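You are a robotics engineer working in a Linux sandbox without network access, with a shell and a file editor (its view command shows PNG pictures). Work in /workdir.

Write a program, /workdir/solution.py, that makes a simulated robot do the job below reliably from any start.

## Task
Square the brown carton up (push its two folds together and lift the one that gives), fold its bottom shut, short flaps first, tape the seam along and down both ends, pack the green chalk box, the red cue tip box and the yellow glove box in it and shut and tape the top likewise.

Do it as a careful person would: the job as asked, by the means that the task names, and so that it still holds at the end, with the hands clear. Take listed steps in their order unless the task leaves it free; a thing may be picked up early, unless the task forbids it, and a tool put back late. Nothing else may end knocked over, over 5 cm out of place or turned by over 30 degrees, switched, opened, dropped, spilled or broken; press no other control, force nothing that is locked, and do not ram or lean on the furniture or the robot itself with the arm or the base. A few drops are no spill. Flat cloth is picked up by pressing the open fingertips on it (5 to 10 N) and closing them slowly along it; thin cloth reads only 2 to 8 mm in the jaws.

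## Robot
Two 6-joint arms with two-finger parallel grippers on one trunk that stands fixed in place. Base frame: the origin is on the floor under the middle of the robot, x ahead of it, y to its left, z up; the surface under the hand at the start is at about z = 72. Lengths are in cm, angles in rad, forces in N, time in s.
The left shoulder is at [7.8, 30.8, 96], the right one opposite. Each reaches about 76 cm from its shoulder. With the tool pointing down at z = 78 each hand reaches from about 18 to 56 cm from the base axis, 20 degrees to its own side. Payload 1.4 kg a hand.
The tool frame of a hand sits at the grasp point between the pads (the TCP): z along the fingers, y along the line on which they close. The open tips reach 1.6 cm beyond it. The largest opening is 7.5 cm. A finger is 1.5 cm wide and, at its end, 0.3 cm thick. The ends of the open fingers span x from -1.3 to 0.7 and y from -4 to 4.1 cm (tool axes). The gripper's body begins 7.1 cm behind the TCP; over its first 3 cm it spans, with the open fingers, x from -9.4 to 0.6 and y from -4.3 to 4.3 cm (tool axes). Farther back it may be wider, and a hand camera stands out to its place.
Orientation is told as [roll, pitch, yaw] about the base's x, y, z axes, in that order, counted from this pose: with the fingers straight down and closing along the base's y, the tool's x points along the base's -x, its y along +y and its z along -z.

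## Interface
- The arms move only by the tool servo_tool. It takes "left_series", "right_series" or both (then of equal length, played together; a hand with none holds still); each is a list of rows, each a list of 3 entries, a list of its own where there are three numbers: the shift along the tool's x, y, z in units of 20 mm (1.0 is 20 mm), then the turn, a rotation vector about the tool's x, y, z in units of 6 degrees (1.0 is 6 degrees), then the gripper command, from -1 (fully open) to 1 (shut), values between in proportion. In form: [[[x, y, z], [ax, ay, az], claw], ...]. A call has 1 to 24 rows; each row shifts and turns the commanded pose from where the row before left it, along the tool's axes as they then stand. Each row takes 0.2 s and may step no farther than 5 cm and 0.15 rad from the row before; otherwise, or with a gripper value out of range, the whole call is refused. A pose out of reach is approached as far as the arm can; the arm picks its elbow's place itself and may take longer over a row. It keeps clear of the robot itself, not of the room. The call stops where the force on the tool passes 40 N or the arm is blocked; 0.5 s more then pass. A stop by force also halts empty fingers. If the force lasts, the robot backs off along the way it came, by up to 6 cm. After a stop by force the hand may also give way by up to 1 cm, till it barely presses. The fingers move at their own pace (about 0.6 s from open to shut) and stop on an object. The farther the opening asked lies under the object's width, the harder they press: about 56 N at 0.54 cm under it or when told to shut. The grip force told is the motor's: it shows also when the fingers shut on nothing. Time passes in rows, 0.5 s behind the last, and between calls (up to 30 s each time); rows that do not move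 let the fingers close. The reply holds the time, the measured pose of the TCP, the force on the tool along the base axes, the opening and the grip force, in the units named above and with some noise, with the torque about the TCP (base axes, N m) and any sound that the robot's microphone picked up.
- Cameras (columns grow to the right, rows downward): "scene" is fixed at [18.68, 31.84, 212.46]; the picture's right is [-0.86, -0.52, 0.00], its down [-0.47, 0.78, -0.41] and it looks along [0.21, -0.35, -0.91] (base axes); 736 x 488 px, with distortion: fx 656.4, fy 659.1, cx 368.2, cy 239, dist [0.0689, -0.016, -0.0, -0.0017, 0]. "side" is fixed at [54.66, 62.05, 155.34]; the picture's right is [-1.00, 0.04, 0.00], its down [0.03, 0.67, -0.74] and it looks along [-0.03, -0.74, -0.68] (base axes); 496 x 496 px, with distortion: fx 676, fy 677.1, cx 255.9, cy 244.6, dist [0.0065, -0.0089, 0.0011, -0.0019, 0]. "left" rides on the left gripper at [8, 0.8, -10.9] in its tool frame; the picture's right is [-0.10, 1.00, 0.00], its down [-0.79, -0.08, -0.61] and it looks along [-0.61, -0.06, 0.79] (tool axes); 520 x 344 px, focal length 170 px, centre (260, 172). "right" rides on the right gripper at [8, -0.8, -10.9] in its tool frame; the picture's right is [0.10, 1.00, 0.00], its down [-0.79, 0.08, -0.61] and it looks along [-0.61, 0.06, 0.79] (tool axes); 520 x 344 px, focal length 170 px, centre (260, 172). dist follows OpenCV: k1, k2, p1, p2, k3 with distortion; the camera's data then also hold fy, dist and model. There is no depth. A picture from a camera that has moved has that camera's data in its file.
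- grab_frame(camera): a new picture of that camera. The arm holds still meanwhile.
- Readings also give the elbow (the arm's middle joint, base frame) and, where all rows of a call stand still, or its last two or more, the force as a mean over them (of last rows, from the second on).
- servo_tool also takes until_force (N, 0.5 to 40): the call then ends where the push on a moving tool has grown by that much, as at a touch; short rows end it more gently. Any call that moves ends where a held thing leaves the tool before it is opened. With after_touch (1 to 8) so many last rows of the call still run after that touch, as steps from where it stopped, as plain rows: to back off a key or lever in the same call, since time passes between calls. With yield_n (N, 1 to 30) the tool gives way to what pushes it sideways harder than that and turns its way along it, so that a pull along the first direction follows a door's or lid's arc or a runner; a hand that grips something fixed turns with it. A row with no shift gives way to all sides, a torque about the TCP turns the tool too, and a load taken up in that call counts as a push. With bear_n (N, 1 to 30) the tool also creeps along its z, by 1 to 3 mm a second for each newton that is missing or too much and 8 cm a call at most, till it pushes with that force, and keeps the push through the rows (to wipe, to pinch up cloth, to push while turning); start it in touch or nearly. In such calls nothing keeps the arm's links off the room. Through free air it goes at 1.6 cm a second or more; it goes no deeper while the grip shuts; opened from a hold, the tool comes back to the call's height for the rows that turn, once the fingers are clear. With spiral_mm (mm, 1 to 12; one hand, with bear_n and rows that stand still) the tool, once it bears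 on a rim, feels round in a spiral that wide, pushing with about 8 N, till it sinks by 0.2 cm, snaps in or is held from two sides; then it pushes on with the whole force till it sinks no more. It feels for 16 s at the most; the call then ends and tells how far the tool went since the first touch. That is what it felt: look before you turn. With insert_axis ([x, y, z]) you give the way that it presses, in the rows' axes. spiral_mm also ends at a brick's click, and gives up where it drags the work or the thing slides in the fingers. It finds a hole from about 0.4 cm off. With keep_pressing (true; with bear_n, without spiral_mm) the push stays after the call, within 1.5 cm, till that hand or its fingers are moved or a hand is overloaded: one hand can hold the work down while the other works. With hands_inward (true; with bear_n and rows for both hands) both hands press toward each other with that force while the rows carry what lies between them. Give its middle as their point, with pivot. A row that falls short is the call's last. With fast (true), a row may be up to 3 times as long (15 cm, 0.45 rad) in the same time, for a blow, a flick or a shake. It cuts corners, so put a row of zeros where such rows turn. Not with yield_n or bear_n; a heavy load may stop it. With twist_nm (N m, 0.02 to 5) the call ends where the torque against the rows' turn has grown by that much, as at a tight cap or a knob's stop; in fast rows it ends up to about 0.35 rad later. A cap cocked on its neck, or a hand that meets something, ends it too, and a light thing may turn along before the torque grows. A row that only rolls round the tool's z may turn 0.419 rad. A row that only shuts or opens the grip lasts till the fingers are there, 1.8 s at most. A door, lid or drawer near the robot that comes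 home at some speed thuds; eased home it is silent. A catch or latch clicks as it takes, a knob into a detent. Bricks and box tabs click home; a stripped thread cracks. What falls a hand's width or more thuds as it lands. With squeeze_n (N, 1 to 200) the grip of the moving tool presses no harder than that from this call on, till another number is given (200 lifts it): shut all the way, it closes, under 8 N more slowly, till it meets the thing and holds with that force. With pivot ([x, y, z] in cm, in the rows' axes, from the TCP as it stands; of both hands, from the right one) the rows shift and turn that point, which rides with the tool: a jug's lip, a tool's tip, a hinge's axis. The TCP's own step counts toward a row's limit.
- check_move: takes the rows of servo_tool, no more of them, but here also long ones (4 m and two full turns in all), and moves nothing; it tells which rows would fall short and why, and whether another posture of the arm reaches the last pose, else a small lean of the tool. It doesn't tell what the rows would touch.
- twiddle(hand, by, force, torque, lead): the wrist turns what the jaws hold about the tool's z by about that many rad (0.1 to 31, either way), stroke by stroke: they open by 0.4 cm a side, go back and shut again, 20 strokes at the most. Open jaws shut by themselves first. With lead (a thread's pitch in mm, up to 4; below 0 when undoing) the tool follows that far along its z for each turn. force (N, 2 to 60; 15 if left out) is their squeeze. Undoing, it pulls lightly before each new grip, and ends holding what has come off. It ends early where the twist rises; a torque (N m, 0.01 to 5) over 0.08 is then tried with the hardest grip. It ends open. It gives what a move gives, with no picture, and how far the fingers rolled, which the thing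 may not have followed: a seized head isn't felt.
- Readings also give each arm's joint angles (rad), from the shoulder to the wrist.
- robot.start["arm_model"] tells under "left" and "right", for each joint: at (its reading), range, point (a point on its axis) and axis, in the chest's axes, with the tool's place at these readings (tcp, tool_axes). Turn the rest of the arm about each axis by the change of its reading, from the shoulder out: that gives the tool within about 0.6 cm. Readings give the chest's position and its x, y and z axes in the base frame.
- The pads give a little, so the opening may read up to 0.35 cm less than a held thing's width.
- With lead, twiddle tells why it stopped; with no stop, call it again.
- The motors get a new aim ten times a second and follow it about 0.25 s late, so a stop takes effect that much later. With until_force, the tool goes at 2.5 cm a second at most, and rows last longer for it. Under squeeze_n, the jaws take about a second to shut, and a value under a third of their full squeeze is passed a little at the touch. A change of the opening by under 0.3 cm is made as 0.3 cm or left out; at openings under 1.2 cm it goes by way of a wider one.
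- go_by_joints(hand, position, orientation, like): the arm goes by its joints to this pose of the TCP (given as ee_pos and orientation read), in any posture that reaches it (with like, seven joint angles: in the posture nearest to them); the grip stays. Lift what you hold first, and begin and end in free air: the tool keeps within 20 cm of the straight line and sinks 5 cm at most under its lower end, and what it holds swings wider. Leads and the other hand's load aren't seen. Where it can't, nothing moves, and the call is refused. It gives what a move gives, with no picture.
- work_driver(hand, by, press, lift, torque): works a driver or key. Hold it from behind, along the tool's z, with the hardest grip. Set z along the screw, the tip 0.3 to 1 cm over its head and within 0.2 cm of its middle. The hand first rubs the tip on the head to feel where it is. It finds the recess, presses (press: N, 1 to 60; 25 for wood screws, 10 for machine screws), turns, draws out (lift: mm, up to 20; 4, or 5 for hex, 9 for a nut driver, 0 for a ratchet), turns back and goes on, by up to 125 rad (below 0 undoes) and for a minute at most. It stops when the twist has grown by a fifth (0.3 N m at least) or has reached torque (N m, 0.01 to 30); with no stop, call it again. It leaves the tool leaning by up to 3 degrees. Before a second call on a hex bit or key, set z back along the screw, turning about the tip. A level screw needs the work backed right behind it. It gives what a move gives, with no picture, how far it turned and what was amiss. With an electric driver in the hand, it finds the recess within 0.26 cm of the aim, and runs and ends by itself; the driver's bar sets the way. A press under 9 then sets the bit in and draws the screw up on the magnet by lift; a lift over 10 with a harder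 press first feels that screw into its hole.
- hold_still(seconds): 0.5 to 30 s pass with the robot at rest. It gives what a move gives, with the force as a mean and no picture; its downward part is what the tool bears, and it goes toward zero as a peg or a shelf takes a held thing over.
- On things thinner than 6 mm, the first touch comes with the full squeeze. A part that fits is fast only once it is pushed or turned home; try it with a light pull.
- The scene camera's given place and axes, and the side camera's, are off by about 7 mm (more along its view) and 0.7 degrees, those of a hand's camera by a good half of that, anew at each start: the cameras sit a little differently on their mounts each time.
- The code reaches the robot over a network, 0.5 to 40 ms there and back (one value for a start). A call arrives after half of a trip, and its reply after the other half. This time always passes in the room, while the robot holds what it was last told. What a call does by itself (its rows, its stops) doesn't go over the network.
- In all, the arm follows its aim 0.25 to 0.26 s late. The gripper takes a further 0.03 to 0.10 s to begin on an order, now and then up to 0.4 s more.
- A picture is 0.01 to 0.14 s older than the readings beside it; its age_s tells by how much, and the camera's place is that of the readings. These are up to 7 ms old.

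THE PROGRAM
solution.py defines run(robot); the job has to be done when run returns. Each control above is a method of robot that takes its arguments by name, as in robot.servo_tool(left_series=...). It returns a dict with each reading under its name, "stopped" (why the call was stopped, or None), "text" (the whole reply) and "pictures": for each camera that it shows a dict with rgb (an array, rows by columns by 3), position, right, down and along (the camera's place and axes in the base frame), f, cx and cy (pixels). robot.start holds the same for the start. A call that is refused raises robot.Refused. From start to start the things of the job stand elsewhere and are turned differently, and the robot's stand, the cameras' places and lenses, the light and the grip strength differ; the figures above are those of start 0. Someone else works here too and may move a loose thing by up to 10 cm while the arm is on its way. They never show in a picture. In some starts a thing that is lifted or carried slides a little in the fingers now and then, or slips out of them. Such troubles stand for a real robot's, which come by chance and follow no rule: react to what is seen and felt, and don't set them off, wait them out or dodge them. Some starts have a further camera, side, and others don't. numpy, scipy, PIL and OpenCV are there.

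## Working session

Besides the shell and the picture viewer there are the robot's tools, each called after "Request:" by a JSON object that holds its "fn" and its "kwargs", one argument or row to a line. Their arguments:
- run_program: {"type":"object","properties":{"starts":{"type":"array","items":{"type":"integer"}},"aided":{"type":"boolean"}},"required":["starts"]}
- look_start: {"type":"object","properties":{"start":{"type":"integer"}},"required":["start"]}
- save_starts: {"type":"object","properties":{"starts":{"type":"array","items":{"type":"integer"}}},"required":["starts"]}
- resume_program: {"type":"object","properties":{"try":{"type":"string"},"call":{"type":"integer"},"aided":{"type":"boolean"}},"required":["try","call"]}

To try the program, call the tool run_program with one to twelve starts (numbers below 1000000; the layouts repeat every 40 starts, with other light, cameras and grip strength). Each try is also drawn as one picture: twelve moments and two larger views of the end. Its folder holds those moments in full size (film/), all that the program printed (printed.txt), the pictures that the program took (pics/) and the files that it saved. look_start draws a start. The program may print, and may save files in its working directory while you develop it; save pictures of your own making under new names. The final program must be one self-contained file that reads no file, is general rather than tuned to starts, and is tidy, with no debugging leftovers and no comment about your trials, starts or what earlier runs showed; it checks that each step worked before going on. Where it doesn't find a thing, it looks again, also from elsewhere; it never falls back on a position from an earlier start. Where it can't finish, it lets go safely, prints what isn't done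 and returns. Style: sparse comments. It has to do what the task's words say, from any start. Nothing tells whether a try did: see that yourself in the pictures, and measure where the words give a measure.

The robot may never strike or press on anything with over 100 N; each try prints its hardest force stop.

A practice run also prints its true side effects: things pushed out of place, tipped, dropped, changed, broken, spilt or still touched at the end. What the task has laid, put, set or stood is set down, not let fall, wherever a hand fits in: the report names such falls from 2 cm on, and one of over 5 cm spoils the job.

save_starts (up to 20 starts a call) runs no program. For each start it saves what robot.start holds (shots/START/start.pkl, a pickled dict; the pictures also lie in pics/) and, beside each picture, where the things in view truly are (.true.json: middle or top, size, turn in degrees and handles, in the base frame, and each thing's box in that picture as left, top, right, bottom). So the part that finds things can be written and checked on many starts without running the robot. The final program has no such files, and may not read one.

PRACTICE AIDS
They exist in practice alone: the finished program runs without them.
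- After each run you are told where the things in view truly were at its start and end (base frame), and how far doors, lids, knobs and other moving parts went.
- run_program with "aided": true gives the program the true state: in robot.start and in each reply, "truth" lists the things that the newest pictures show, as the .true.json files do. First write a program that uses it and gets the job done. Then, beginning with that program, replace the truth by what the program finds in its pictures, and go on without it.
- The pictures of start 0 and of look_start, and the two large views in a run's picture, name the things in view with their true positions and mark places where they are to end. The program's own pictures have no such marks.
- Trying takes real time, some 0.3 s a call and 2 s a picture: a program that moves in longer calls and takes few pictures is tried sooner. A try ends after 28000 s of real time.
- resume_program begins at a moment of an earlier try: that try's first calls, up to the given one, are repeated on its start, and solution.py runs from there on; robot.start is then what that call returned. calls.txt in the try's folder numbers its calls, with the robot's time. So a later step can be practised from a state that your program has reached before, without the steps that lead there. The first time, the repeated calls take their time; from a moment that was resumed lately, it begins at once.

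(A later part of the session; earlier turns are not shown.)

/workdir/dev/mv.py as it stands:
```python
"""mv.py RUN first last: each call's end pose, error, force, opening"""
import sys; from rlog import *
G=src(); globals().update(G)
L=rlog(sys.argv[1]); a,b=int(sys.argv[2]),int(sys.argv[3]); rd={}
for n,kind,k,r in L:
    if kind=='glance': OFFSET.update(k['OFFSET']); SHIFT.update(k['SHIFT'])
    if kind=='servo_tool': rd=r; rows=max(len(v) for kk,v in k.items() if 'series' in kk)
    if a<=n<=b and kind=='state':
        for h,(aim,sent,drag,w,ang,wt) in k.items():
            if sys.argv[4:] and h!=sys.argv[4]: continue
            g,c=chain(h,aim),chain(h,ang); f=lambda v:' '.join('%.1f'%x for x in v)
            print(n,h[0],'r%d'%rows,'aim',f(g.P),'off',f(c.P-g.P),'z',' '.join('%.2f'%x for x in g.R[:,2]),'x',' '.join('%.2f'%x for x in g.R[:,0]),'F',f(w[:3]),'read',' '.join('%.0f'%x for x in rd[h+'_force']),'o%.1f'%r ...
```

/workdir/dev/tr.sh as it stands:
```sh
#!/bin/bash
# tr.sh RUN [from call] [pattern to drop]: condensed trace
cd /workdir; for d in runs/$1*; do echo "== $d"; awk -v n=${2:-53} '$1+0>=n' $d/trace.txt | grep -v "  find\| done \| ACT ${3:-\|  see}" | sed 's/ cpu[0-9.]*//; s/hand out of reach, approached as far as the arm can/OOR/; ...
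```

```bash
cd /workdir; cat src/b_arm.py
```

```text
# ---------------------------------------------------------------- motion

Way = namedtuple('Way', 'p R opening force at', defaults=(None,) * 5)
Load = namedtuple('Load', 'weight centre balls thing origin', defaults=(None, None))
EMPTY = Load(0, 0 * Z, NOTHING)
MOST_LEAD = .49


class Arms:
    """Moves the hands in true coordinates, allowing for joint offsets, friction, loads and pushes."""

    def __init__(self, robot):
        self.robot, self.read = robot, dict(robot.start)
        self.load = {h: EMPTY for h in HANDS}
        self.opening = {h: self.read[h + '_opening'] for h in HANDS}
        self.sent, self.aim, self.drag, self.wrench, self.unsure = {}, {}, {}, {}, {}
        for h in HANDS:
            self.reset(h)

    def angles(self, h):
        return np.delete(self.read[h + '_joint angles'], 2) + OFFSET[h]

    def reset(self, h):
        self.sent[h], self.aim[h] = self.angles(h) - OFFSET[h], self.angles(h)
        self.drag[h], self.wrench[h], self.unsure[h] = np.zeros(6), np.zeros(6), True

    def correct(self, h, offset, shift):
        self.aim[h] = self.aim[h] + offset
        OFFSET[h], SHIFT[h] = OFFSET[h] + offset, SHIFT[h] + shift

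    def pose(self, h):
        return chain(h, self.angles(h))[:2]

    def goal(self, h):
        return chain(h, self.aim[h])[:2]

    def hull(self, h):
        return hull(chain(h, self.angles(h)), self.width(h), self.load[h].balls)

    def width(self, h):
        return self.read[h + '_opening']

    def give(self, h, direction):
        """How far (cm) a newton bends the arm in a direction."""
        c = chain(h, self.aim[h])
        return (chain(h, self.aim[h] + spring(h, c, direction)).P - c.P) @ direction

    def carrying(self, *hands):
        return any(self.load[h].weight for h in hands)

    def note(self, reply):
        self.read.update({k: v for k, v in reply.items() if k != 'pictures'})

    def wait(self, seconds):
        self.note(self.robot.hold_still(seconds=seconds))

    def lead(self, h, Q, opening, wrenches):
        """The joint commands under which the arm comes to the true angles Q and exerts the wrenches."""
        c, load, drags = chain(h, Q), self.load[h], []
        for step in np.diff(np.vstack([self.aim[h], Q]), axis=0):
            drags.append(np.clip((drags[-1] if drags else self.drag[h]) + step / (.3 * DEG), -1, 1))
        weight = load.weight * Z
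        free = Q + lag(c, np.array(drags), load.weight)
        free += spring(h, c, weight + 0 * c.P, np.cross(c.R @ load.centre / 100, weight))
        push = spring(h, c, wrenches[:, :3], wrenches[:, 3:])
        push /= np.maximum(norm(push, axis=1, keepdims=True) / MOST_LEAD, 1)
        tries = limited(h, free + np.linspace(1, 0, 11)[:, None, None] * push, .01)
        allowed = guard(h, tries, opening) > 0
        allowed[-1] = True
        return tries[allowed.argmax(0), np.arange(len(Q))] - OFFSET[h], drags[-1]

    def play(self, tracks, leeway=3, **options):
        """Run tracks of (true joint angles, opening, wrench), one a hand; rows may fall a little short."""
        tracks = {h: [np.array(column) for column in zip(*track)] for h, track in tracks.items()}
        led, needs = {}, []
        for h, (Q, openings, wrenches) in tracks.items():
            commands, self.drag[h] = self.lead(h, Q, openings.max(), wrenches)
            led[h] = np.vstack([self.sent[h], commands])
            c = chain(h, led[h])
            needs += [norm(np.diff(c.P, axis=0), axis=1) / 4.5,
                      norm(rotvec(np.swapaxes(c.R[:-1], 1, 2) @ c.R[1:]), axis=1) / .135]
        parts = np.maximum(np.ceil(np.max(needs, 0)), 1).astype(int)
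        steps = [(i, (k + 1) / n) for i, n in enumerate(parts) for k in range(n)]
        for first in range(0, len(steps), 24):
            batch, rows, sent = steps[first:first + 24], {}, {}
            for h, (_, openings, _) in tracks.items():
                sent[h] = np.array([self.sent[h]] + [led[h][i] * (1 - u) + led[h][i + 1] * u for i, u in batch])
                c = chain(h, sent[h])
                back = np.swapaxes(c.R[:-1], 1, 2)
                shifts = (back @ np.diff(c.P, axis=0)[..., None])[..., 0] / 2
                turns = rotvec(back @ c.R[1:]) / (6 * DEG)
                rows[h + '_series'] = [[s.tolist(), t.tolist(), float(np.clip(1 - openings[i] / 3.75, -1, 1))]
                                       for s, t, (i, _) in zip(shifts, turns, batch)]
            try:
                reply = self.robot.servo_tool(**rows, **options)
            except self.robot.Refused as refusal:
                raise Trouble(str(refusal))
            self.note(reply)
            why = reply['stopped'] or next((f'{key}: {reply[key]}' for key in reply if 'out of reach' in key), '')
            row = re.search(r'row (\d+)', why)
            done = min(int(row[1]), len(batch)) if row else len(batch)
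            end = batch[done - 1][0]
            for h, (Q, openings, wrenches) in tracks.items():
                self.sent[h], self.aim[h] = sent[h][done], Q[end]
                self.opening[h], self.wrench[h] = openings[end], wrenches[end]
                if reply['stopped'] and f'({OTHER[h]} hand)' not in why:
                    self.reset(h)
                elif why:
                    self.sent[h], self.unsure[h] = sent[h][done - 1:done + 1].mean(0), True
            short = re.search(r'short by ([\d.]+) cm', why)
            lacking = float(short[1]) + .2 if short else 1 if 'left the tool' in why and not self.carrying(*tracks) else np.inf
            if lacking < min(leeway, 1.5):
                rest = {h: list(zip(*track))[min(end + bool(short), len(track[0]) - 1):] for h, track in tracks.items()}
                return self.play(rest, leeway - lacking, **options) if end + bool(short) < len(parts) else None
            if why:
                raise Trouble(why)

    def move(self, step=2.5, swing=.09, rows=1, squeeze=None, **hands):
        """Lead hands in straight lines through ways; what a way leaves out stays as it is."""
        hands = {h: [ways] if isinstance(ways, Way) else ways for h, ways in hands.items()}
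        now = {h: (*self.goal(h), self.opening[h], self.wrench[h]) for h in hands}
        tracks = {h: [] for h in hands}
        for i in range(max(map(len, hands.values()))):
            then, count = {}, rows
            for h, ways in hands.items():
                way = ways[i] if i < len(ways) else Way()
                p, R, opening = (old if new is None else new for old, new in zip(now[h], way[:3]))
                wrench = now[h][3]
                if way.force is not None:
                    wrench = np.r_[way.force, np.cross(0 * Z if way.at is None else way.at - p, way.force) / 100]
                then[h] = p, R, opening, wrench
                count = max(count, norm(p - now[h][0]) / step, norm(rotvec(now[h][1].T @ R)) / swing,
                            norm((wrench - now[h][3])[:3]) / 1.5, norm((wrench - now[h][3])[3:]) / .3)
            count = int(np.ceil(count - 1e-6))
            u = np.arange(1, count + 1)[:, None] / count
            for h in hands:
                (p0, R0, _, w0), (p1, R1, opening, w1) = now[h], then[h]
                Q = joints(h, p0 + (p1 - p0) * u, R0 @ Rotation.from_rotvec(rotvec(R0.T @ R1) * u).as_matrix())[0]
                if norm(chain(h, Q[-1]).P - p1) > 3 or slack(h, Q).min() < -.15:
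                    raise Trouble(f'the {h} hand cannot reach')
                tracks[h] += [(limited(h, q), opening, w0 + (w1 - w0) * k) for q, k in zip(Q, u)]
            now = then
        self.play(tracks, **({} if squeeze is None else {'squeeze_n': squeeze}))

    def grip(self, h, opening, squeeze=200):
        self.move(rows=4 if opening else 7, squeeze=squeeze, **{h: Way(opening=opening)})

    def withdraw(self, h):
        """Draw a hand back or up, whichever there is room for."""
        p, R = self.goal(h)
        shifts = np.array([2 * Z - 5 * R[:, 2], -5 * R[:, 2], 5 * Z, 4 * Z + 3 * X, 4 * Z - 3 * X, 3 * Z, Z - 2 * R[:, 2]])
        Q, margin = joints(h, p + shifts, np.broadcast_to(R, (len(shifts), 3, 3)))
        body = hull(chain(h, Q), self.width(h), self.load[h].balls)
        spare = np.min([10 * margin, guard(h, Q, self.width(h)), apart(body, self.hull(OTHER[h])) - .5], 0)
        if spare.max() > 0:
            self.move(step=1.5, **{h: Way(p + shifts[(spare > 0).argmax()], force=0 * Z)})

    def let_go(self):
        """Ease off, open hands that carry nothing, and draw back."""
        with suppress(Trouble):
            self.move(rows=4, **{h: Way(*self.pose(h), force=0 * Z) for h in HANDS})
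        for h in HANDS:
            if not self.carrying(h) and self.width(h) < 7:
                with suppress(Trouble):
                    self.grip(h, min(self.width(h) + 3.5, 7.5))
            with suppress(Trouble):
                self.withdraw(h)

    def settle(self, h):
        """After a stop the pose that the robot holds as its command is not known; name it anew."""
        self.reset(h)
        c = chain(h, self.sent[h])
        try:
            self.note(self.robot.go_by_joints(
                hand=h, position=(c.P - SHIFT[h]).tolist(), like=np.insert(self.sent[h], 2, 0).tolist(),
                orientation=Rotation.from_matrix(c.R * [-1, 1, -1]).as_euler('xyz').tolist()))
            self.unsure[h] = False
        except self.robot.Refused:
            pass

    def glide(self, **routes):
        """Follow routes of joint angles through free air; hands given together arrive together."""
        fine, count = {}, 1
        for h, route in routes.items():
            if self.unsure[h]:
                self.settle(h)
            points = np.vstack([self.aim[h]] + list(route))
            Q = np.vstack([np.linspace(a, b, 20) for a, b in zip(points, points[1:])])
            c = chain(h, Q)
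            pace = np.max([norm(np.diff(c.P, axis=0), axis=1) / 3.6, abs(np.diff(Q, axis=0)).max(1) / .11,
                           norm(rotvec(np.swapaxes(c.R[:-1], 1, 2) @ c.R[1:]), axis=1) / .11], 0)
            fine[h] = Q, np.r_[0, np.cumsum(pace + 1e-9)] * (1.25 if self.load[h].weight else 1)
            count = max(count, int(np.ceil(fine[h][1][-1])))
        u = np.r_[np.arange(1, count) / count, 1 - .35 / count, 1]
        self.play({h: [(q, self.opening[h], np.zeros(6)) for q in np.transpose([np.interp(u * t[-1], t, j) for j in Q.T])]
                   for h, (Q, t) in fine.items()})

    def route(self, h, goal, blocks, other, opening, seed):
        """Joint angles that lead to the goal, and by how much they lack the room that is wanted."""
        rng, start, held, weights = np.random.default_rng(seed), self.aim[h], self.load[h].balls, vec(1.5, 1.5, 1.2, .8, .8, .4)
        blocks = list(blocks) + [TOP]

        def clear(Q):
            c = chain(h, Q)
            body = np.concatenate([skin(c, opening, held), links(c)], -2)
            return np.stack([room(body, blocks), np.minimum(guard(h, Q, opening), room(body, [PLATE])) + 1,
                             apart(hull(c, opening, held), other) - 1.2], -1)

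        ends = clear(np.array([start, goal])) - .3

        def lack(Q):
            eased = [e + 5 * norm((Q - q) * weights, axis=-1)[..., None] for e, q in zip(ends, (start, goal))]
            return np.maximum(np.minimum(3, np.minimum(*eased)) - clear(Q), 0).max(-1)

        plain, drawn = [start, goal], []
        for q, far in ((start, goal), (goal, start)):
            c = chain(h, q)
            shifts = np.vstack([vec([8, 0], [16, 0], [24, 0], [2, -6], [6, -11]) @ [Z, c.R[:, 2]], rng.uniform(.2, 1, (120, 1)) * (
                5 * rng.normal(size=(120, 3)) + rng.uniform([0, -12], [20, 0], (120, 2)) @ [Z, c.R[:, 2]])])
            near = joints(h, c.P + shifts, np.broadcast_to(c.R, (125, 3, 3)))[0]
            plain.append(limited(h, near[:5], .02))
            drawn.append(near[5:] + (far - q) * rng.uniform(0, .6, (120, 6)) * (rng.random((120, 1)) < .5))
        between = start + (goal - start) * rng.random((160, 6)) + rng.normal(size=(160, 6)) * [.25, .2, .3, .3, .25, .2]
        drawn = limited(h, np.vstack(drawn + [between - rng.random((160, 1)) * [0, .5, .2, 0, 0, 0]]), .08)
        nodes = np.vstack(plain + [drawn[np.argsort(lack(drawn) + .01 * rng.random(len(drawn)))[:40 + 35 * seed]]])
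        length = norm((nodes[:, None] - nodes) * weights, axis=-1)
        lacks, checked, best = 0 * length, set(), (np.inf, None, None)
        for attempt in range(120):
            if attempt == 1:
                u = np.linspace(0, 1, 12)[1:, None, None, None] ** 2
                lacks[:2] = np.maximum(lacks[:2], lack(nodes[:2, None] * (1 - u) + nodes * u).max(0))
                lacks[:, :2] = lacks[:2].T
            if attempt == 12:
                i, j = np.triu_indices(len(nodes))
                lacks[i, j] = lacks[j, i] = np.maximum(lacks[i, j], lack((nodes[i] + nodes[j]) / 2))
            before, path = dijkstra(length + .1 + 4 * lacks, indices=1, return_predecessors=True)[1], [0]
            while path[-1] != 1:
                path.append(before[path[-1]])
            edges = list(zip(path, path[1:]))
            fresh = set(edges) - checked
            for i, j in fresh:
                lacks[i, j] = lacks[j, i] = lack(np.linspace(nodes[i], nodes[j], int(length[i, j] * 16) + 3)).max()
            checked |= fresh
            total = sum(length[e] + .1 + 4 * lacks[e] for e in edges)
            if total < best[0]:
                best = total, nodes[path[1:]], max(lacks[e] for e in edges)
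            if not fresh or total < length[0, 1] + .2:
                break
        return best[1:]

    def travel(self, h, goal, blocks, opening=None):
        """Go through free air to a way, or to joint angles."""
        if isinstance(goal, Way):
            opening, (goal, margin) = goal.opening, joints(h, goal.p, goal.R)
            if margin < -.03:
                raise Trouble(f'the {h} hand cannot reach')
        opening = self.opening[h] if opening is None else opening
        for seed in range(3):
            route, lack = self.route(h, limited(h, goal), blocks, self.hull(OTHER[h]), max(opening, self.width(h)), seed)
            if lack < 1.6 + .4 * seed:
                self.opening[h] = opening
                try:
                    return self.glide(**{h: route})
                except Trouble as trouble:
                    if 'out of reach' not in str(trouble):
                        raise
        raise NoWay(f'the {h} hand finds no free way')
```

```bash
cd /workdir; cat src/h_job.py
```

```text
# ---------------------------------------------------------------- the job

def cheapest(poses, cost, check, tries=25, enough=.9):
    """The cheapest pose for which check gives room enough; each that fails makes those like it dearer."""
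    scaled, dear, best = poses * np.resize([1, 1, .2], poses.shape[1]), cost.copy(), (-np.inf, None)
    for _ in range(tries):
        i = dear.argmin()
        if dear[i] > 1e5:
            break
        spare = check(poses[i])
        best = max(best, (5 * min(spare, enough) - cost[i] / 10, poses[i]), key=lambda entry: entry[0])
        if spare >= enough:
            break
        dear += min(2 + 3 * (enough - spare), 10) * np.exp(-((scaled - scaled[i]) ** 2).sum(1) / 18)
        dear[i] = np.inf
    if best[1] is None:
        raise Trouble('there is no room on the table')
    return best[1]


def least(plans, enough=0):
    """The least room in a row of plans; those after one that has too little are not made."""
    spare = 3
    for plan in plans:
        spare = min(spare, plan().room)
        if spare < enough:
            break
    return spare


def reach(poses):
    return np.min([norm(poses[..., :2] - BASE[h][:2], axis=-1) for h in HANDS], 0)


def unless(allowed):
    return np.where(allowed, 0, 1e6)


class Job:
    def __init__(self, robot):
        self.arms = Arms(robot)
        self.bench = Bench(self.arms)
        self.work = self.home = None

    # ------------------------------------------------------------ doing a step

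    def get_ready(self, plan, thing):
        arms, bench, hands = self.arms, self.bench, list(plan.ready)
        hulls = {h: hull(chain(h, joints(h, way.p, way.R)[0]), way.opening or 0, arms.load[h].balls) for h, way in plan.ready.items()}
        hands.sort(key=lambda h: -apart(hulls[h], arms.hull(OTHER[h])))
        first, sweep = hands[0], np.vstack([plan.sweep, hulls[hands[0]]])
        if apart(sweep, arms.hull(OTHER[first])) < 4.5:
            bench.watch(OTHER[first], thing, sweep)
        bench.go(first, plan.ready[first])
        if hands[1:] and bench.go(hands[1], plan.ready[hands[1]]):
            arms.travel(first, plan.ready[first], bench.blocks())

    def perform(self, thing, planner):
        """Plan a step, go to its start, make sure that the thing still lies there, and act."""
        off = np.inf
        for _ in range(4):
            plan = planner()
            if plan.room < -1.2:
                raise Trouble('the arms have no room for it')
            self.get_ready(plan, thing)
            if off > 2:
                off = self.bench.glance(thing)
                if off is None:
                    before = thing.but([])
                    self.bench.look(thing)
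                    off = max(before.gap(thing.x), 1)
                if off > .6:
                    continue
            return plan.act(self.arms)
        raise Trouble(f'the {thing.name} does not stay in place')

    def step(self, thing, planner, doubt=1.5):
        """Do a step on a thing and look at what has come of it."""
        expected = self.perform(thing, planner)
        if expected is not None:
            thing.x = expected.x
        self.bench.look(thing, doubt)

    def recover(self, thing):
        """Let go, put back what is still held, and look for what has slipped out."""
        arms, bench, things = self.arms, self.bench, [thing]
        arms.wait(1)
        for h, load in arms.load.items():
            if load.thing and arms.width(h) < .8:
                load.thing.x, arms.load[h] = load.thing.carried(load.origin, *arms.pose(h)), EMPTY
                things += [load.thing] * (load.thing is not thing)
        arms.let_go()
        for h in filter(arms.carrying, HANDS):
            bench.set_down(h)
        for thing in things:
            bench.look(thing, 3)

    def until(self, done, act, thing, tries=3):
        """Act till it is done, recovering from trouble."""
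        why = 'it does not get there'
        for _ in range(tries):
            if done():
                return
            try:
                act()
            except Trouble as trouble:
                why = str(trouble)
                print('Trouble:', why)
                self.recover(thing())
        if not done():
            raise Trouble(why)

    def tip(self, planner):
        """Tip the carton by a quarter turn, and see how far it has gone over."""
        bench, carton = self.bench, self.bench.carton
        further = [carton.tipped().tipped()] if isinstance(carton, Standing) else []
        try:
            tipped = self.perform(carton, lambda: planner(carton, bench.blocks(carton)))
        except Trouble:
            self.arms.let_go()
            bench.identify(carton, carton.tipped(), *further)
            raise
        bench.identify(tipped, carton, *further)

    def standing_up(self, carton, blocks):
        return standing_up(carton, self.work, blocks, self.bench.safe)

    # ------------------------------------------------------------ choosing places

    def grid(self, back, along, turns):
        """Poses given by their distances from the table's edges."""
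        back, along, turns = combinations(back, along, turns)
        return np.c_[(self.bench.corner + np.c_[back, along] @ self.bench.inward)[:, :2], turns]

    def loose_boxes(self):
        return [box for box in self.bench.boxes if not box.floor]

    def crowding(self, points):
        """The cost of the boxes that would have to give way to the points."""
        deep = np.array([np.maximum(1.2 - distance(points, box.blocks()).min(-1), 0) for box in self.loose_boxes()])
        return (12 * (deep > .4) + 3 * deep).sum(0)

    def blocking(self, zone):
        return [box for box in self.loose_boxes() if distance(zone, box.blocks()).min() < .8]

    def slides(self, box, blocks):
        """Places to which a box can slide without meeting anything."""
        poses = self.grid(np.arange(4, 48, 2), np.arange(4, 70, 2), [box.x[2]])
        poses = poses[(box.gap(poses) > 1.5) & (box.gap(poses) < 36) & (self.bench.inside(box.outline(poses)).min((1, 2)) > 1)]
        return poses[box.meeting(box.toward(poses, 10), blocks[1:], .4) < .15]

    def lifts(self, box, blocks):
        """Free places to which a box could be lifted."""
        poses = self.grid(np.arange(4, 38, 2.5), np.arange(4, 100, 2.5), box.x[2] + vec(1, 45, 90, -45))
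        poses = poses[(reach(poses) < 54) & (reach(box.x) < 60) & (self.bench.inside(box.outline(poses)).min((1, 2)) > .5)]
        return poses[distance(box.outline(poses), blocks[1:]).min(1) > 1]

    def parking(self, box, zone, blocks):
        """A place for a box that is clear of the zone and within reach, or None."""
        def clear(points):
            return distance((points - (poses * [1, 1, 0] + TABLE * Z)[:, None]) @ spin(2, poses[:, 2] * DEG), box.parts()).min(1)

        def check(x):
            return (sliding if x[2] == box.x[2] else lifting)(box, x, blocks).room

        poses = np.vstack([self.slides(box, blocks), self.lifts(box, blocks)])
        poses = poses[(clear(zone) > 1.6) & (reach(poses) < 70)]
        if len(poses):
            cost = (norm(poses[:, :2] - box.x[:2], axis=1) / 3 + 6 * (poses[:, 2] != box.x[2]) + np.maximum(reach(poses) - 48, 0) / 3
                    + np.maximum(30 - poses[:, 0], 0) + np.maximum(24 - norm(poses[:, :2] - self.home.x[:2] - [8, 0], axis=1), 0)
                    + np.maximum(3 - clear(zone), 0) + 4 * np.maximum(3 - clear(Standing(np.zeros(8)).outline(self.work)), 0))
            goal = cheapest(poses, cost, check, 10)
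            return goal if check(goal) > 0 else None

    def clearing(self, zone):
        """The moves that take the boxes out of the zone, or None."""
        for order in itertools.permutations(self.blocking(zone)):
            moves = []
            for i, box in enumerate(order):
                goal = self.parking(box, zone, self.bench.blocks(*order[:i + 1]) + [
                    grown(b, .6) for other, x in moves for b in other.but(x).blocks()])
                if goal is None:
                    break
                moves.append((box, goal))
            else:
                return moves

    def squaring_zone(self, x):
        """Points that the flat carton passes on its way to x, and where the left fingers need room there."""
        carton = self.bench.carton
        fingers = vec([-13.5, 0, 1], [-15, -2, 1], [-15, 2, 1], [-17, -1, 1], [-13.5, -4, 1], [-13.5, 4, 1], [1, -15, 1])
        return np.concatenate([carton.outline(carton.x[:3] + u * (x - carton.x[:3])) for u in (.33, .66, 1)]
                              + [place(x * [1, 1, 0] + TABLE * Z, spin(2, x[..., 2] * DEG), fingers)], -2)

    def room_to_square(self, carton, blocks):
        return least([lambda: overfolding(shoved(carton).but(30, 3), blocks), lambda: squaring(carton, blocks),
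                      lambda: self.standing_up(shoved(carton).but(88, 3), blocks)], -1)

    def squaring_place(self):
        bench, carton, boxes = self.bench, self.bench.carton, self.loose_boxes()
        dx, dy, turned = combinations(np.arange(-14, 17, 2), np.arange(-16, 19, 2), np.arange(-18, 73, 6))
        poses = carton.x[:3] + np.c_[dx, dy, turned]
        at, e = poses * [1, 1, 0] + TABLE * Z, heading(poses[:, 2])
        feet = np.stack([at - 14 * e, at + 29 * e, at - 12 * np.cross(Z, e)], 1)
        clear_of_plate = np.min([(at + along * e - aside * np.cross(Z, e))[:, 0] for along, aside in ((25.5, 12.6), (0, 28))], 0) > 15.5
        poses = poses[clear_of_plate & (feet[:, 1, 0] > 18.5) & (bench.inside(feet).min((1, 2)) > 1) & (abs(poses[:, 2] + 120) < 26)]
        zone, others = self.squaring_zone(poses), bench.blocks(carton, *boxes)[1:]
        behind = poses * [1, 1, 0] + (TABLE + 1) * Z + 32 * heading(poses[:, 2])
        gap, now = carton.gap(poses), intrusion(self.squaring_zone(carton.x[:3]), others)
        cost = (gap / 3 + 3 * (gap > 0) + self.crowding(zone) + np.maximum(abs(poses[:, 2] + 122) - 9, 0) / 3
                + np.maximum(bench.inside(poses * [1, 1, 0])[:, 0] - 20, 0) + np.maximum(5 - distance(behind, others), 0)
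                + np.maximum(3 - distance(carton.outline(poses), others).min(1), 0) + unless(intrusion(zone, others) < 1.2 * now + .1))

        def check(x):
            zone = self.squaring_zone(x)
            blocks = bench.blocks(carton, *self.blocking(zone))
            spare = self.room_to_square(carton.but(x), blocks)
            if spare > 0 and carton.gap(x):
                spare = min(spare, dragging(carton, x, blocks).room)
            return min(spare, -1) if spare > 0 and self.clearing(zone) is None else spare

        return cheapest(poses, cost, check, 40)

    def way_to(self, x):
        """Points that the standing carton passes on its way to x."""
        now = self.bench.carton.x
        carton = Standing([*now[:2], x[2] + wrap(now[2] - x[2], 180), 0, 0, 0, 0, 0])
        return np.vstack([carton.outline(pose) for pose in carton.toward(x, 4)])

    def room_to_close(self, carton, blocks, enough=0):
        """The least room in folding and taping the carton where it stands."""
        plain = carton.but([0, 0, 0, 0, 0], 3)
        shorts, longs = plain.but([92, 92], 4), plain.but([92, 92, 50, 50], 4)
        return least([lambda: taping(longs, blocks), lambda: folding_shorts(plain, blocks),
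                      lambda: folding_long(shorts, 2, blocks), lambda: folding_long(shorts.but(50, 6), 3, blocks)]
                     + [lambda: rolling(plain, blocks), lambda: rolling(plain.tipped(), blocks)] * (not carton.upright), enough)

    def working_place(self):
        """Where the carton can be shut and taped either way up; the arms do it best on a line across the table."""
        bench, carton = self.bench, Standing(np.zeros(8))
        poses = self.grid(np.arange(10, 21, 1.5), np.arange(14, 46, 1.5), np.arange(125, 161, 5))
        far, left = poses[:, :2] @ heading(-45)[:2], poses[:, :2] @ heading(45)[:2]
        cost = (abs(left - np.interp(far, [22, 28, 34, 41], [31, 28, 24, 19.5])) / 2 + self.crowding(carton.outline(poses))
                + abs(poses[:, 2] - np.interp(far, [22, 34, 44], [150, 140, 135])) / 5
                + abs(bench.inside(poses * [1, 1, 0])[:, 0] - 13.5) / 2 + unless(bench.safe(carton.outline(poses)) > 1))

        def check(x):
            spare = min(self.room_to_close(Standing([*x, 0, 0, 0, 0, 0], upright), bench.fixed, -2) for upright in (False, True))
            return -1 if spare > 0 and self.work is not None and self.clearing(self.way_to(x)) is None else spare

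        return cheapest(poses, cost, check, 20, 1.2)

    def gun_place(self):
        """The nearest place from which the gun can be picked up and where it is out of the way."""
        bench, gun = self.bench, self.bench.gun
        dx, dy, turned = combinations(np.arange(-4, 23, 2), np.arange(-16, 13, 2), np.arange(-90, 11, 10))
        poses = gun.x + np.c_[dx, dy, turned]
        grasp = poses[:, 0] + (spin(2, poses[:, 2] * DEG) @ HOLD[0])[:, 0]
        poses = poses[(grasp > 18) & (grasp < 36)]
        blocks, working = bench.blocks(gun), Standing([*self.work, 0, 0, 0, 0, 0]).blocks()
        cost = (gun.gap(poses) / 2 + 2 * np.maximum(6 - distance(gun.outline(poses), working).min(1), 0)
                + unless((gun.meeting(gun.toward(poses, 3), blocks[1:], 1.5) < .3) & (bench.safe(gun.outline(poses)) > 0)))
        return cheapest(poses, cost, lambda x: taking(gun.but(x), blocks + working).room, 80, 1.3)

    # ------------------------------------------------------------ the steps

    def slide(self, box, goal):
        before, goal = box.but([]), box.x + (goal - box.x) * min(1, 18 / norm(goal[:2] - box.x[:2]))
        self.step(box, lambda: sliding(box, goal, self.bench.blocks(box)), 2)
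        if norm(box.at - before.at) < norm(goal[:2] - before.x[:2]) / 3:
            box.pressure = 10

    def clear(self, zone):
        """Take the boxes out of the zone, as far as there are places for them."""
        moves = []

        def done():
            moves[:] = self.clearing(zone) or []
            return not moves

        def act():
            box, goal = moves[0]
            if goal[2] == box.x[2]:
                return self.slide(box, goal)
            self.bench.set_down(*self.perform(box, lambda: lifting(box, goal, self.bench.blocks(box))))
            self.bench.look(box)

        self.until(done, act, lambda: moves[0][0], 6)

    def square(self):
        bench, carton, tried = self.bench, self.bench.carton, []

        def planner():
            if carton.x[3] > 14:
                return overfolding(carton, bench.blocks(carton))
            return squaring(carton, bench.blocks(carton), (0, .1, -.1)[len(tried) % 3], 35 if len(tried) > 1 else 32)

        def act():
            if carton.x[3] > 14:
                cramped = planner().room < -.5
            else:
                cramped = self.room_to_square(carton, bench.blocks(carton)) < (.8 if len(tried) > 2 else .3)
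            if cramped:
                goal = self.squaring_place()
                self.clear(self.squaring_zone(goal))
                if carton.gap(goal) > 2:
                    return self.step(carton, lambda: dragging(carton, goal, bench.blocks(carton)))
            try:
                self.step(carton, planner)
            finally:
                tried.append(carton.x[3])

        self.until(lambda: carton.x[3] > 76, act, lambda: carton, 20)

    def drag(self, goal):
        bench = self.bench
        self.step(bench.carton, lambda: shifting(bench.carton, goal, bench.blocks(bench.carton), bench.safe))

    def shift(self, spare=.6):
        """Drag the standing carton toward the working place till it stands well."""
        bench = self.bench

        def act():
            self.clear(self.way_to(self.work))
            self.drag(self.work)

        with suppress(Trouble):
            self.until(lambda: self.workable(bench.carton, spare), act, lambda: bench.carton, 3)

    def workable(self, carton, spare):
        bench = self.bench
        if abs(carton.x[3]) > 10 or bench.safe(carton.outline()) < -1:
            return False
        return carton.gap(self.work) < 2 or self.room_to_close(carton, bench.blocks(carton), spare) > spare

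    def stand_up(self):
        bench = self.bench
        if self.clearing(self.way_to(self.work)) is None:
            self.work = self.working_place()
        self.clear(self.way_to(self.work))

        def act():
            self.square()
            self.tip(self.standing_up)

        self.until(lambda: isinstance(bench.carton, Standing), act, lambda: bench.carton)
        self.shift()

    def move_gun(self, goal, good, tries=7):
        gun = self.bench.gun

        def act():
            pose = goal()
            self.step(gun, lambda: better(way(gun, pose, self.bench.blocks(gun)) for way in (nudging, hauling)), 2)

        self.until(good, act, lambda: gun, tries)

    def fold(self):
        bench, carton = self.bench, self.bench.carton

        def act():
            k = 2 if carton.x[6] < 36 else 3
            if carton.x[6:].min() < 25:
                self.shift(.1)
            if carton.x[4:6].min() < 85:
                return self.step(carton, lambda: folding_shorts(carton, bench.blocks(carton)))
            self.step(carton, lambda: folding_long(carton, k, bench.blocks(carton)))

        self.until(lambda: carton.x[4:6].min() > 85 and carton.x[6:].min() > 36, act, lambda: carton, 8)

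    def tape(self):
        bench, gun, carton = self.bench, self.bench.gun, self.bench.carton

        def act():
            bench.look(gun)
            self.move_gun(self.gun_place, lambda: taking(gun, bench.blocks(gun)).room > .4)
            self.perform(gun, lambda: taking(gun, bench.blocks(gun)))
            self.perform(carton, lambda: taping(carton, bench.blocks(carton)))
            bench.set_down('right')

        for _ in range(2):
            self.until(lambda: carton.taped, act, lambda: carton, 4)
            bench.look(carton)
            seam, ends = np.split(bench.tape_seen(carton), [4])
            if seam.min() > 0 and ends.min() > -.5:
                return
            carton.x[6:] = 50
        carton.x[6:] = 90
        if (seam > 0).sum() < 3:
            raise Trouble('no tape is to be seen on the seam')

    def turn_over(self):
        bench = self.bench
        self.until(lambda: bench.carton.upright, lambda: self.tip(rolling), lambda: bench.carton, 6)

    def packing_places(self, box):
        """Where the carton and a box have to be for one hand to take the box and lower it in, or else to get nearer to that."""
        bench, carton, most = self.bench, self.bench.carton, 52 if SLOTS[box.paint][0] else 46
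        blocks = bench.blocks(carton, box)
        stands = np.vstack([carton.x[:3], self.grid((12, 15), np.arange(16, 70, 3), [carton.x[2]])])
        stands = stands[carton.meeting(carton.toward(stands, 6), bench.blocks(carton)[1:]) < .15]
        spots = self.slides(box, blocks)
        spots = np.vstack([box.x, spots[box.gap(spots) < 18]])
        i, j = combinations(range(len(stands)), range(len(spots)))
        paths = np.linspace(box.at + Z, spots * [1, 1, 0] + (TABLE + 1) * Z, 8, axis=1)
        clear = np.array([distance(paths, carton.but(x).blocks()[:4]) for x in stands])
        far, barred = [], []
        for h in HANDS:
            stand, spot, out = ((x - BASE[h]) * [1, 1, 0] for x in (stands[i], spots[j], box.x))
            far.append(np.maximum(norm(stand, axis=1) - most + 2, 0) + np.maximum(norm(spot, axis=1) - most, 0) * np.where(j, 1.5, 1))
            barred.append(5 * max(norm(out) - 74, 0) + (norm(out) > 64) * np.maximum(19 - abs(np.cross(stand, unit(out))[:, 2]), 0) * 2)
        cost = (6 * (i > 0) + carton.gap(stands)[i] / 4 + 4 * (j > 0) + box.gap(spots)[j] / 6 + np.min(far, 0) + np.min(barred, 0)
                + (j > 0) * (unless(clear.min(2).ravel() > 4.5) + np.maximum(9 - clear[..., -1].ravel(), 0)))

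        def check(x):
            there = carton.but(x[:3])
            spare = packing(there, box.but(x[3:]), blocks).room
            return min(max(spare, -.5), 2 * sliding(box, x[3:], blocks + there.blocks()).room - 1) if box.gap(x[3:]) else spare

        found = cheapest(np.c_[stands[i], spots[j]], cost, check, 40, .6)
        return found[:3], found[3:]

    def lower_in(self, box, h, ways):
        arms = self.arms
        self.bench.go(h, ways[0])
        arms.move(step=1.2, **{h: ways[1:-1]})
        arms.move(step=.7, **{h: ways[-1]})
        if arms.width(h) < 2.3 or (arms.pose(h)[0] - ways[-1].p)[2] > 2:
            raise Trouble(f'the {box.name} has not gone in')
        box.floor, arms.load[h] = SLOTS[box.paint][1], EMPTY
        arms.grip(h, arms.width(h) + .9)
        arms.move(step=1.5, **{h: ways[-2::-1]})

    def pack(self, box):
        bench = self.bench

        def planner():
            return packing(bench.carton, box, bench.blocks(bench.carton, box))

        def act():
            if planner().room < .3:
                stand, spot = self.packing_places(box)
                if bench.carton.gap(stand) > 1.5:
                    return self.drag(stand)
                if box.gap(spot) > 1:
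                    return self.slide(box, spot)
            self.lower_in(box, *self.perform(box, planner))

        bench.look(box)
        self.until(lambda: box.floor, act, lambda: bench.carton if box.floor else box, 12)

    def put_gun_back(self):
        """Under the plate it can hardly be turned, so it is lined up in front of that first."""
        gun, home = self.bench.gun, self.home.x
        before = vec(max(home[0], 20), *home[1:])
        self.bench.look(gun)
        with suppress(Trouble):
            self.move_gun(lambda: home if gun.gap(before) < 3.5 or gun.x[0] < 18 else before, lambda: gun.near(home, 2.5, 13), 3)
        self.move_gun(lambda: home, lambda: gun.near(home, 4.2, 22), 4)

    def begin(self):
        self.bench.survey()
        self.home, self.work = self.bench.gun.but([]), self.working_place()

    def rest(self):
        for h in HANDS:
            self.bench.go(h, TOUR[h][-1])

    def steps(self):
        return [('finding the things', self.begin), ('squaring the carton up', self.square), ('standing it up', self.stand_up),
                ('folding its bottom shut', self.fold), ('taping its bottom', self.tape), ('turning it over', self.turn_over),
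                *((f'packing the {box.name}', lambda box=box: self.pack(box)) for box in self.bench.boxes),
                ('folding its top shut', self.fold), ('taping its top', self.tape),
                ('putting the tape gun back', self.put_gun_back), ('drawing the hands back', self.rest)]


def run(robot):
    job = Job(robot)
    steps = job.steps()
    for i, (name, step) in enumerate(steps):
        try:
            step()
        except Trouble as trouble:
            print(f'Stopped while {name}: {trouble}. Not done:', '; '.join(name for name, _ in steps[i:]))
            job.arms.let_go()
            return
    print('The carton is packed and taped.')
```

```bash
cd /workdir; cat src/g_bench.py; dev/tr.sh 103_start91 280 | cut -c1-220 | head -40
```

```text
# ---------------------------------------------------------------- keeping track of the table

# Joint angles from which the hand cameras see the table from many sides; the last ones are the arms' rest.
TOUR = {'left': vec([.21, -.35, 2.18, .69, .85, -1.83], [.31, .71, .62, 1.42, .96, -1.59], [.74, -.03, 1.65, 1.06, 1.61, -1.8],
                    [1.1, -.55, 2.46, .4, 2.14, -1.68], [.4, -.05, 1.74, .76, 1.26, .23], [.51, .72, .58, 1.35, 1.24, -.08],
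                    [.12, .48, 1.13, 1.41, .8, 1.74], [.33, -.47, 2.37, .36, 1.07, 1.66], [1.04, -.6, 2.5, .19, 1.72, 1.39],
                    [.15, .28, 1.3, 1.18, 1.33, -.3], [.05, 0, 1.65, 1.15, 1, -.2]),
        'right': vec([.19, -.09, 1.63, 1.09, 1.33, -.15], [1.05, -.56, 2.17, .99, 2.1, -.2], [.95, -.4, 1.98, 1.4, 2.12, 1.71],
                     [.1, .23, 1.27, 1.41, 1.56, 1.88], [-.56, -.05, 1.85, 1.32, .7, 1.82], [-.6, -.2, 1.7, 1.5, 1.6, 1.5],
                     [-.5, .05, 1.45, 1.5, 1.6, -1.5], [.13, .43, 1.09, 1.36, 1.5, -1.88], [.71, -.46, 2.12, .91, 1.95, -1.86],
                     [-.57, -.5, 2.1, 1.19, .88, -1.77], [-.35, -.1, 1.72, 1.35, .95, -.7])}
UNSEEN = block(vec(70, 0, 85), 55 * X, 150 * Y, 13 * Z)
EYE, GAZE = vec(8, 0, -10.9), unit(vec(-.22, 0, 1))


class Bench:
    """What lies where."""

    def __init__(self, arms):
        self.arms, self.eyes, self.white = arms, Eyes(arms), {}
        self.carton, self.gun, self.boxes = Lying([0, 0, -135, 2]), Gun([0, 0, -45]), [Box(paint) for paint in BOXES]
        self.fixed, self.loose, self.sights = [TOP, UNSEEN], [], []
        self.scene = vec(*arms.robot.start['pictures']['scene']['position'])

    def blocks(self, *without):
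        without += tuple(load.thing for load in self.arms.load.values())
        return self.fixed + [grown(b, .6) for thing in self.loose if thing not in without and not thing.floor for b in thing.blocks()]

    def inside(self, points):
        """How far points lie from the table's front edge and from its left one."""
        return (points - self.corner) @ self.inward.T

    def safe(self, points):
        return self.inside(points).min((-1, -2)) + 2

    def go(self, h, goal):
        """Take a hand somewhere; tells whether the other one had to give way."""
        try:
            return self.arms.travel(h, goal, self.blocks())
        except NoWay:
            self.arms.travel(OTHER[h], TOUR[OTHER[h]][-1], self.blocks())
            self.arms.travel(h, goal, self.blocks())
            return True

    def set_down(self, h, way=None):
        """Set down what a hand holds, by default where it was taken."""
        arms, load = self.arms, self.arms.load[h]
        way = way or load.origin
        self.go(h, Way(way.p + 7 * Z, way.R))
        arms.move(step=1.5, **{h: Way(way.p + 1.5 * Z)})
        arms.move(step=.4, **{h: Way(way.p - .3 * Z)})
        arms.load[h], load.thing.x = EMPTY, load.thing.carried(load.origin, *way[:2])
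        arms.move(rows=2, **{h: Way()})
        arms.grip(h, way.opening)
        arms.move(**{h: Way(way.p + 7 * Z)})

    def tour(self):
        arms, views = self.arms, []
        for h in HANDS:
            p = arms.goal(h)[0]
            arms.move(**{h: Way(vec(*p[:2], max(p[2], 103.5)) + 3 * unit((BASE[h] - p) * [1, 1, 0]))})
        for h in HANDS:
            arms.travel(h, TOUR[h][-1], [UNSEEN])
        for h in HANDS:
            for angles in TOUR[h]:
                arms.travel(h, angles, [UNSEEN])
                views.append(self.eyes.shoot(h))
        return views + [self.eyes.shoot('scene')]

    def survey(self):
        views = self.tour()
        points = self.eyes.calibrate(views)
        for camera in (*HANDS, 'scene'):
            plain = np.vstack([cv2.remap(view.rgb, np.float32(view.project(GRID[25:55, 50:90])), None, 1).reshape(-1, 3)
                               for view in views if view.camera == camera]).astype(float)
            self.white[camera] = np.median(plain[(plain.min(1) > 70) & (plain.max(1) < 1.3 * plain.min(1))], 0)
        sights = [Sight(view, self.white[view.camera]) for view in views]
        self.corner, away = table_corner(sights)
        self.furnish(away, leaflet(points))
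        back, along = np.moveaxis(self.inside(GRID), -1, 0)
        table = (back > 0) & (back < 42) & (along > 0)
        for thing, where in ((self.carton, table & (along < 60)), (self.gun, table & (along > 45) & (GRID[..., 1] < -20) & (GRID[..., 0] > 7)),
                             *((box, table & (along < 35)) for box in self.boxes)):
            self.find(thing, sights, where)
            self.loose.append(thing)
        self.fence()

    def furnish(self, away, tent):
        """Beyond the table's left edge there is a rail, and at its back the leaflet."""
        along = np.cross(away, Z)
        self.inward = np.array([away, along])
        self.fixed = [TOP, block(self.corner + 30 * away - 30.5 * along, 90 * away, 30 * along, 9 * Z)] + (
            tent or [block(self.corner + 50 * away + 40 * along, 12 * away, 30 * along, 27 * Z)])

    def fence(self):
        """What lies beyond the gun is not part of the job."""
        away, along = self.inward
        self.fixed.append(block(self.corner + 40 * away + (self.inside(self.gun.at)[1] + 42) * along, 40 * away, 30 * along, 7 * Z))

    def search(self, thing, sights, where):
        blocks = self.blocks(thing)[1:]
        at = peak(np.where(where, heat(sights, thing.paint, thing.height, blocks), np.float32(-1)), thing.across)
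        sights = sorted(sights, key=lambda sight: -sight.shows(at + thing.height * Z, thing.across / 2))[:6]
        tries = [fit(sights, thing.shape, [*(at - thing.ahead * heading(yaw))[:2], yaw, *thing.x[3:]],
                     2.5 * vec(*thing.spread), blocks, 10) for yaw in thing.x[2] + vec(*thing.turns)]
        return fit(sights, thing.shape, max(tries, key=lambda found: found.score).x, thing.spread, blocks)

    def find(self, thing, sights, where):
        found = self.search(thing, sights, where)
        thing.x = found.x
        if found.fill < thing.least:
            self.look(thing)

    def glance(self, thing, doubt=1, around=False):
        """Find a thing anew from where the hands are; gives how far off it was, or None if it is not seen well."""
        sights = self.sights = [Sight(self.eyes.shoot(camera), self.white[camera]) for camera in (*HANDS, 'scene')]
        found = fit(sights, thing.shape, thing.x, doubt * vec(*thing.spread), self.blocks(thing)[1:])
        if around and (found.fill < thing.least + .15 or thing.gap(found.x) > 3):
            other = self.search(thing, sights, norm(GRID - thing.at - thing.ahead * thing.axes[:, 0], axis=-1) < 16)
            found = other if other.score > found.score + 3 else found
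        if found.fill < thing.least or found.seen < .5 or thing.gap(found.x) > 3 and not around:
            return None
        off, thing.x = thing.gap(found.x), found.x
        return off

    def tape_seen(self, carton):
        """What the last pictures say for tape (up to 1) or against it: at four spots of the seam, and down the two ends."""
        u, v, top = carton.side(0)[0], carton.side(2)[0], carton.at + carton.top * Z
        spots = [(top + along * u, Z) for along in (-8.5, -3, 3, 8.5)] + [(top + 11.4 * out - 1.8 * Z, out) for out in (u, -u)]
        votes = [[cv2.remap(sight.map('tape'), np.float32([sight.view.project(spot + np.outer((-1, 0, 1), v))]), None, 1).mean()
                  for sight in self.sights if unit(sight.view.C - spot) @ out > .2] for spot, out in spots]
        return vec(*(max(filter(None, row), default=0) for row in votes))

    def watch(self, h, thing, avoid=NOTHING, variant=0):
        """Take a hand to where its camera sees a thing and the scene camera still does."""
        arms, point = self.arms, thing.at + thing.height * Z + thing.ahead * thing.axes[:, 0]
        R = cone(-Z, (0, 15, 30, 45, 60), 8)
        i, far = combinations(range(len(R)), vec(20, 27, 36) + thing.across)
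        R, gaze = R[i], R[i] @ GAZE
        P = point - far[:, None] * gaze - R @ EYE
        wanted = unit(heading(SIDE[h] * (70 + 40 * variant)) - 1.3 * Z)
        rays = (thing.outline() + thing.height / 2 * Z - P[:, None]) @ R - EYE
        missed = (abs(np.arctan2(-rays[..., 0], rays[..., 2]) / DEG - 11) > 17).mean(1)
        cost = (3 * (1 - gaze @ wanted) + .2 * norm(joints(h, P, R)[0] - arms.aim[h], axis=1) + 4 * missed
                + (far - thing.across > 30) / 2 + np.maximum(SIDE[h] * P[:, 1], 0) / 12)
        load = arms.load[h]
        options = rate(h, [Stage(P, R, self.blocks() + [PLATE], 7.5, 0 * Z, load.balls)], cost, 200)
        hulls, line = options.hulls[0], unit(self.scene - point)
        aside = (norm(np.cross(hulls[..., :3] - point, line), axis=-1) - hulls[..., 3]).min(1)
        spare = np.minimum(options.room, apart(hulls, np.vstack([arms.hull(OTHER[h]), avoid])) - 3.5)
        best = (1.5 * worth(spare) - options.cost + .15 * np.minimum(aside, thing.across)).argmax()
        i = options.index[best]
        goal = Way(P[i], R[i], None if load.weight else 7.5) if spare[best] > 0 else TOUR[h][-1]
        self.go(h, goal)

    def look(self, thing, doubt=1.5):
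        """Look at a thing with all cameras, and again from elsewhere if it is not seen well."""
        for variant in (0, -1, 1):
            for h in HANDS:
                try:
                    self.watch(h, thing, variant=variant)
                except Trouble:
                    self.arms.let_go()
            if self.glance(thing, doubt, True) is not None:
                return
        raise Trouble(f'the {thing.name} is not to be seen')

    def identify(self, *states):
        """Find out in which of these states the carton is; the first one is expected.

        It has the same outline either way up, and only the tape tells which it is."""
        def adopt(carton):
            self.loose[self.loose.index(self.carton)] = self.carton = carton

        adopt(states[0])
        for h in HANDS:
            with suppress(Trouble):
                self.watch(h, self.carton)
        seen = self.glance(self.carton, 2, True) is not None
        fits = [fit(self.sights, state.shape, state.x, 3 * vec(*state.spread), self.blocks(self.carton)[1:]) for state in states]
        best = np.argmax([found.score + (300 * self.tape_seen(state.but(found.x))[:4].mean() if state.taped else 0)
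                          for state, found in zip(states, fits)])
        if best or not seen:
            adopt(states[best].but(fits[best].x))
            self.look(self.carton, 2)
== runs/103_start91
 294 577 STEP 4 taping its bottom
 299 585 plan nudging right room0.4
 308 596 plan nudging right room0.3
 318 617 plan nudging right room0.4
 331 638 plan nudging right room0.5
 335 644 plan nudging right room0.1
 345 660 plan nudging right room0.5
 349 666 plan hauling right room2.4
 359 682 plan nudging right room0.4
 363 689 plan hauling right room2.4
 373 704 plan nudging right room0.4
 377 711 plan hauling right room2.4
 387 725 plan nudging right room0.5
 391 732 plan hauling right room2.4
 401 746 TROUBLE it does not get there
 405 755 ! [('right OOR', 'row 4 (row 4: joint 4 at its end (1 is at the shoulder); short by 0.9 cm and 0.0 rad)')]
 416 773 plan nudging right room0.3
 425 781 plan nudging right room0.3
 435 802 plan nudging right room3.0
 449 828 plan nudging right room3.0
 462 848 plan nudging right room3.0
 475 867 plan taking right room3.0
 484 884 plan taping left right room2.3
 491 902 ! [('heard', 'rip')]
 493 903 ! [('heard', 'rip')]
 494 904 ! [('heard', 'rip')]
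 495 907 ! [('heard', 'rip')]
 499 923 ! [('heard', 'rip, rip, rip')]
 500 928 ! [('heard', 'rip, rip')]
 501 931 ! [('heard', 'rip')]
 502 934 ! [('heard', 'snap')]
 517 962 STEP 5 turning it over
 517 962 plan rolling left right room2.6
 523 977 plan rolling left right room2.6
 539 1005 hyp Standing [43.7 -10.0 146.1 -2.6 92.0 92.0 90.0 90.0] f0.88/3.0 s1333
 539 1005 hyp Toppled [41.6 -8.4 146.5] f0.67/2.8 s955
 539 1005 hyp Standing [43.6 -10.2 146.3 -2.6 -0.0 0.0 0.0 0.0] f0.92/3.0 s1431
 544 1008 TROUBLE the carton has slipped from the fingertips
 553 1018 STEP 6 packing the green box
```

```bash
cd /workdir; dev/py dev/mv.py 103_start91 268 316 right | cut -c1-200; dev/tr.sh 103_start91 200 | cut -c1-200 | head -14
```

```text
269 r r15 aim 28.9 -33.4 96.6 off 0.0 0.1 -0.4 z 0.48 0.72 -0.50 x 0.43 0.31 0.85 F 0.0 0.0 0.0 read 1 5 -1 o7.5
275 r r14 aim 35.8 -21.8 96.6 off -0.0 -0.0 -0.2 z -0.00 0.17 -0.98 x 0.01 -0.98 -0.17 F 0.0 0.0 0.0 read -6 -2 -4 o0.0
279 r r3 aim 37.3 -19.8 96.6 off 0.1 -0.1 -0.2 z -0.00 0.17 -0.98 x 0.01 -0.98 -0.17 F 0.0 0.0 0.0 read -6 -3 -4 o0.0
280 r r4 aim 38.9 -17.6 96.8 off 0.0 -0.1 -0.4 z -0.00 0.17 -0.98 x 0.01 -0.98 -0.17 F 2.1 2.9 -2.2 read -8 -7 -1 o0.0
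281 r r3 aim 40.0 -16.0 96.3 off -0.4 -0.6 -0.2 z -0.00 0.17 -0.98 x 0.01 -0.98 -0.17 F 1.8 2.6 -2.0 read -8 -7 -1 o0.0
282 r r3 aim 40.9 -14.8 95.5 off -0.6 -1.0 -0.2 z -0.00 0.17 -0.98 x 0.01 -0.98 -0.17 F 1.9 2.7 -3.3 read -10 -9 2 o0.0
283 r r2 aim 40.9 -14.8 95.5 off -0.5 -0.9 -0.2 z -0.00 0.17 -0.98 x 0.01 -0.98 -0.17 F 2.6 3.7 -4.5 read -8 -7 3 o0.0
284 r r3 aim 41.5 -13.9 94.3 off -0.4 -0.6 -0.7 z -0.00 0.17 -0.98 x 0.01 -0.98 -0.17 F 2.3 3.2 -6.7 read -8 -6 4 o0.0
285 r r3 aim 41.9 -13.4 92.9 off -0.5 -0.7 -0.7 z -0.00 0.17 -0.98 x 0.01 -0.98 -0.17 F 1.1 1.5 -6.8 read -1 -3 8 o0.0
286 r r2 aim 42.0 -13.2 91.6 off -0.5 -0.9 -0.1 z -0.00 0.17 -0.98 x 0.01 -0.98 -0.17 F 0.0 0.0 -5.0 read 0 -1 9 o0.0
288 r r13 aim 38.5 -18.2 97.5 off 0.0 -0.2 -0.3 z -0.00 0.17 -0.98 x 0.01 -0.98 -0.17 F 0.0 0.0 0.0 read 5 4 2 o0.0
291 r r8 aim 30.0 -20.2 106.6 off 0.0 -0.0 -0.2 z 0.43 0.25 -0.87 x 0.07 -0.97 -0.25 F 0.0 0.0 0.0 read 4 -0 4 o7.5
296 r r18 aim 17.2 -45.2 93.8 off 0.0 0.3 -0.1 z -0.00 0.26 -0.97 x -1.00 -0.01 0.00 F 0.0 0.0 0.0 read 1 0 1 o7.5
300 r r10 aim 17.6 -41.8 82.0 off -0.2 0.2 -0.1 z -0.00 0.00 -1.00 x -0.92 0.38 0.00 F 0.0 0.0 0.0 read 3 -4 -1 o6.0
305 r r11 aim 16.2 -45.3 93.8 off 0.2 0.1 -0.2 z -0.00 0.26 -0.97 x -1.00 -0.01 -0.00 F 0.0 0.0 0.0 read -1 6 -1 o7.5
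309 r r11 aim 17.5 -41.7 82.0 off 0.1 0.1 -0.1 z 0.00 -0.00 -1.00 x -0.92 0.38 -0.00 F 0.0 0.0 0.0 read 1 2 2 o6.0
310 r r2 aim 17.5 -41.7 80.0 off 0.1 0.2 0.1 z -0.00 0.00 -1.00 x -0.92 0.38 0.00 F 0.0 0.0 0.0 read 1 0 3 o6.0
311 r r6 aim 17.5 -41.7 79.0 off 0.2 0.1 1.1 z 0.00 -0.00 -1.00 x -0.92 0.38 -0.00 F 0.0 0.0 -8.0 read 2 1 3 o6.0
312 r r20 aim 32.5 -45.1 79.0 off 1.8 -0.7 0.4 z 0.00 -0.00 -1.00 x -0.60 0.80 -0.00 F 2.9 -0.6 -8.0 read -6 2 1 o6.0
313 r r8 aim 32.5 -45.1 82.0 off 0.6 0.1 1.5 z 0.00 -0.00 -1.00 x -0.60 0.80 -0.00 F 0.0 0.0 0.0 read 0 -2 -4 o6.0
315 r r14 aim 24.1 -47.3 92.6 off 0.0 0.1 1.5 z 0.43 0.25 -0.87 x -0.90 0.05 -0.43 F 0.0 0.0 0.0 read 4 -4 1 o7.5
== runs/103_start91
 212 424 hyp Standing [42.8 -11.2 140.9 -5.7 -0.0 -0.0 0.0 -0.0] f0.95/2.4 s1557
 212 424 hyp Lying [42.4 -13.6 -133.8 96.9] f0.63/3.0 s1253
 212 424 STEP 3 folding its bottom shut
 212 424 plan folding_shorts left right room2.1
 251 495 plan folding_long left right room2.8
 272 537 plan folding_long right left room2.6
 294 577 STEP 4 taping its bottom
 299 585 plan nudging right room0.4
 308 596 plan nudging right room0.3
 318 617 plan nudging right room0.4
 331 638 plan nudging right room0.5
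 335 644 plan nudging right room0.1
 345 660 plan nudging right room0.5
```

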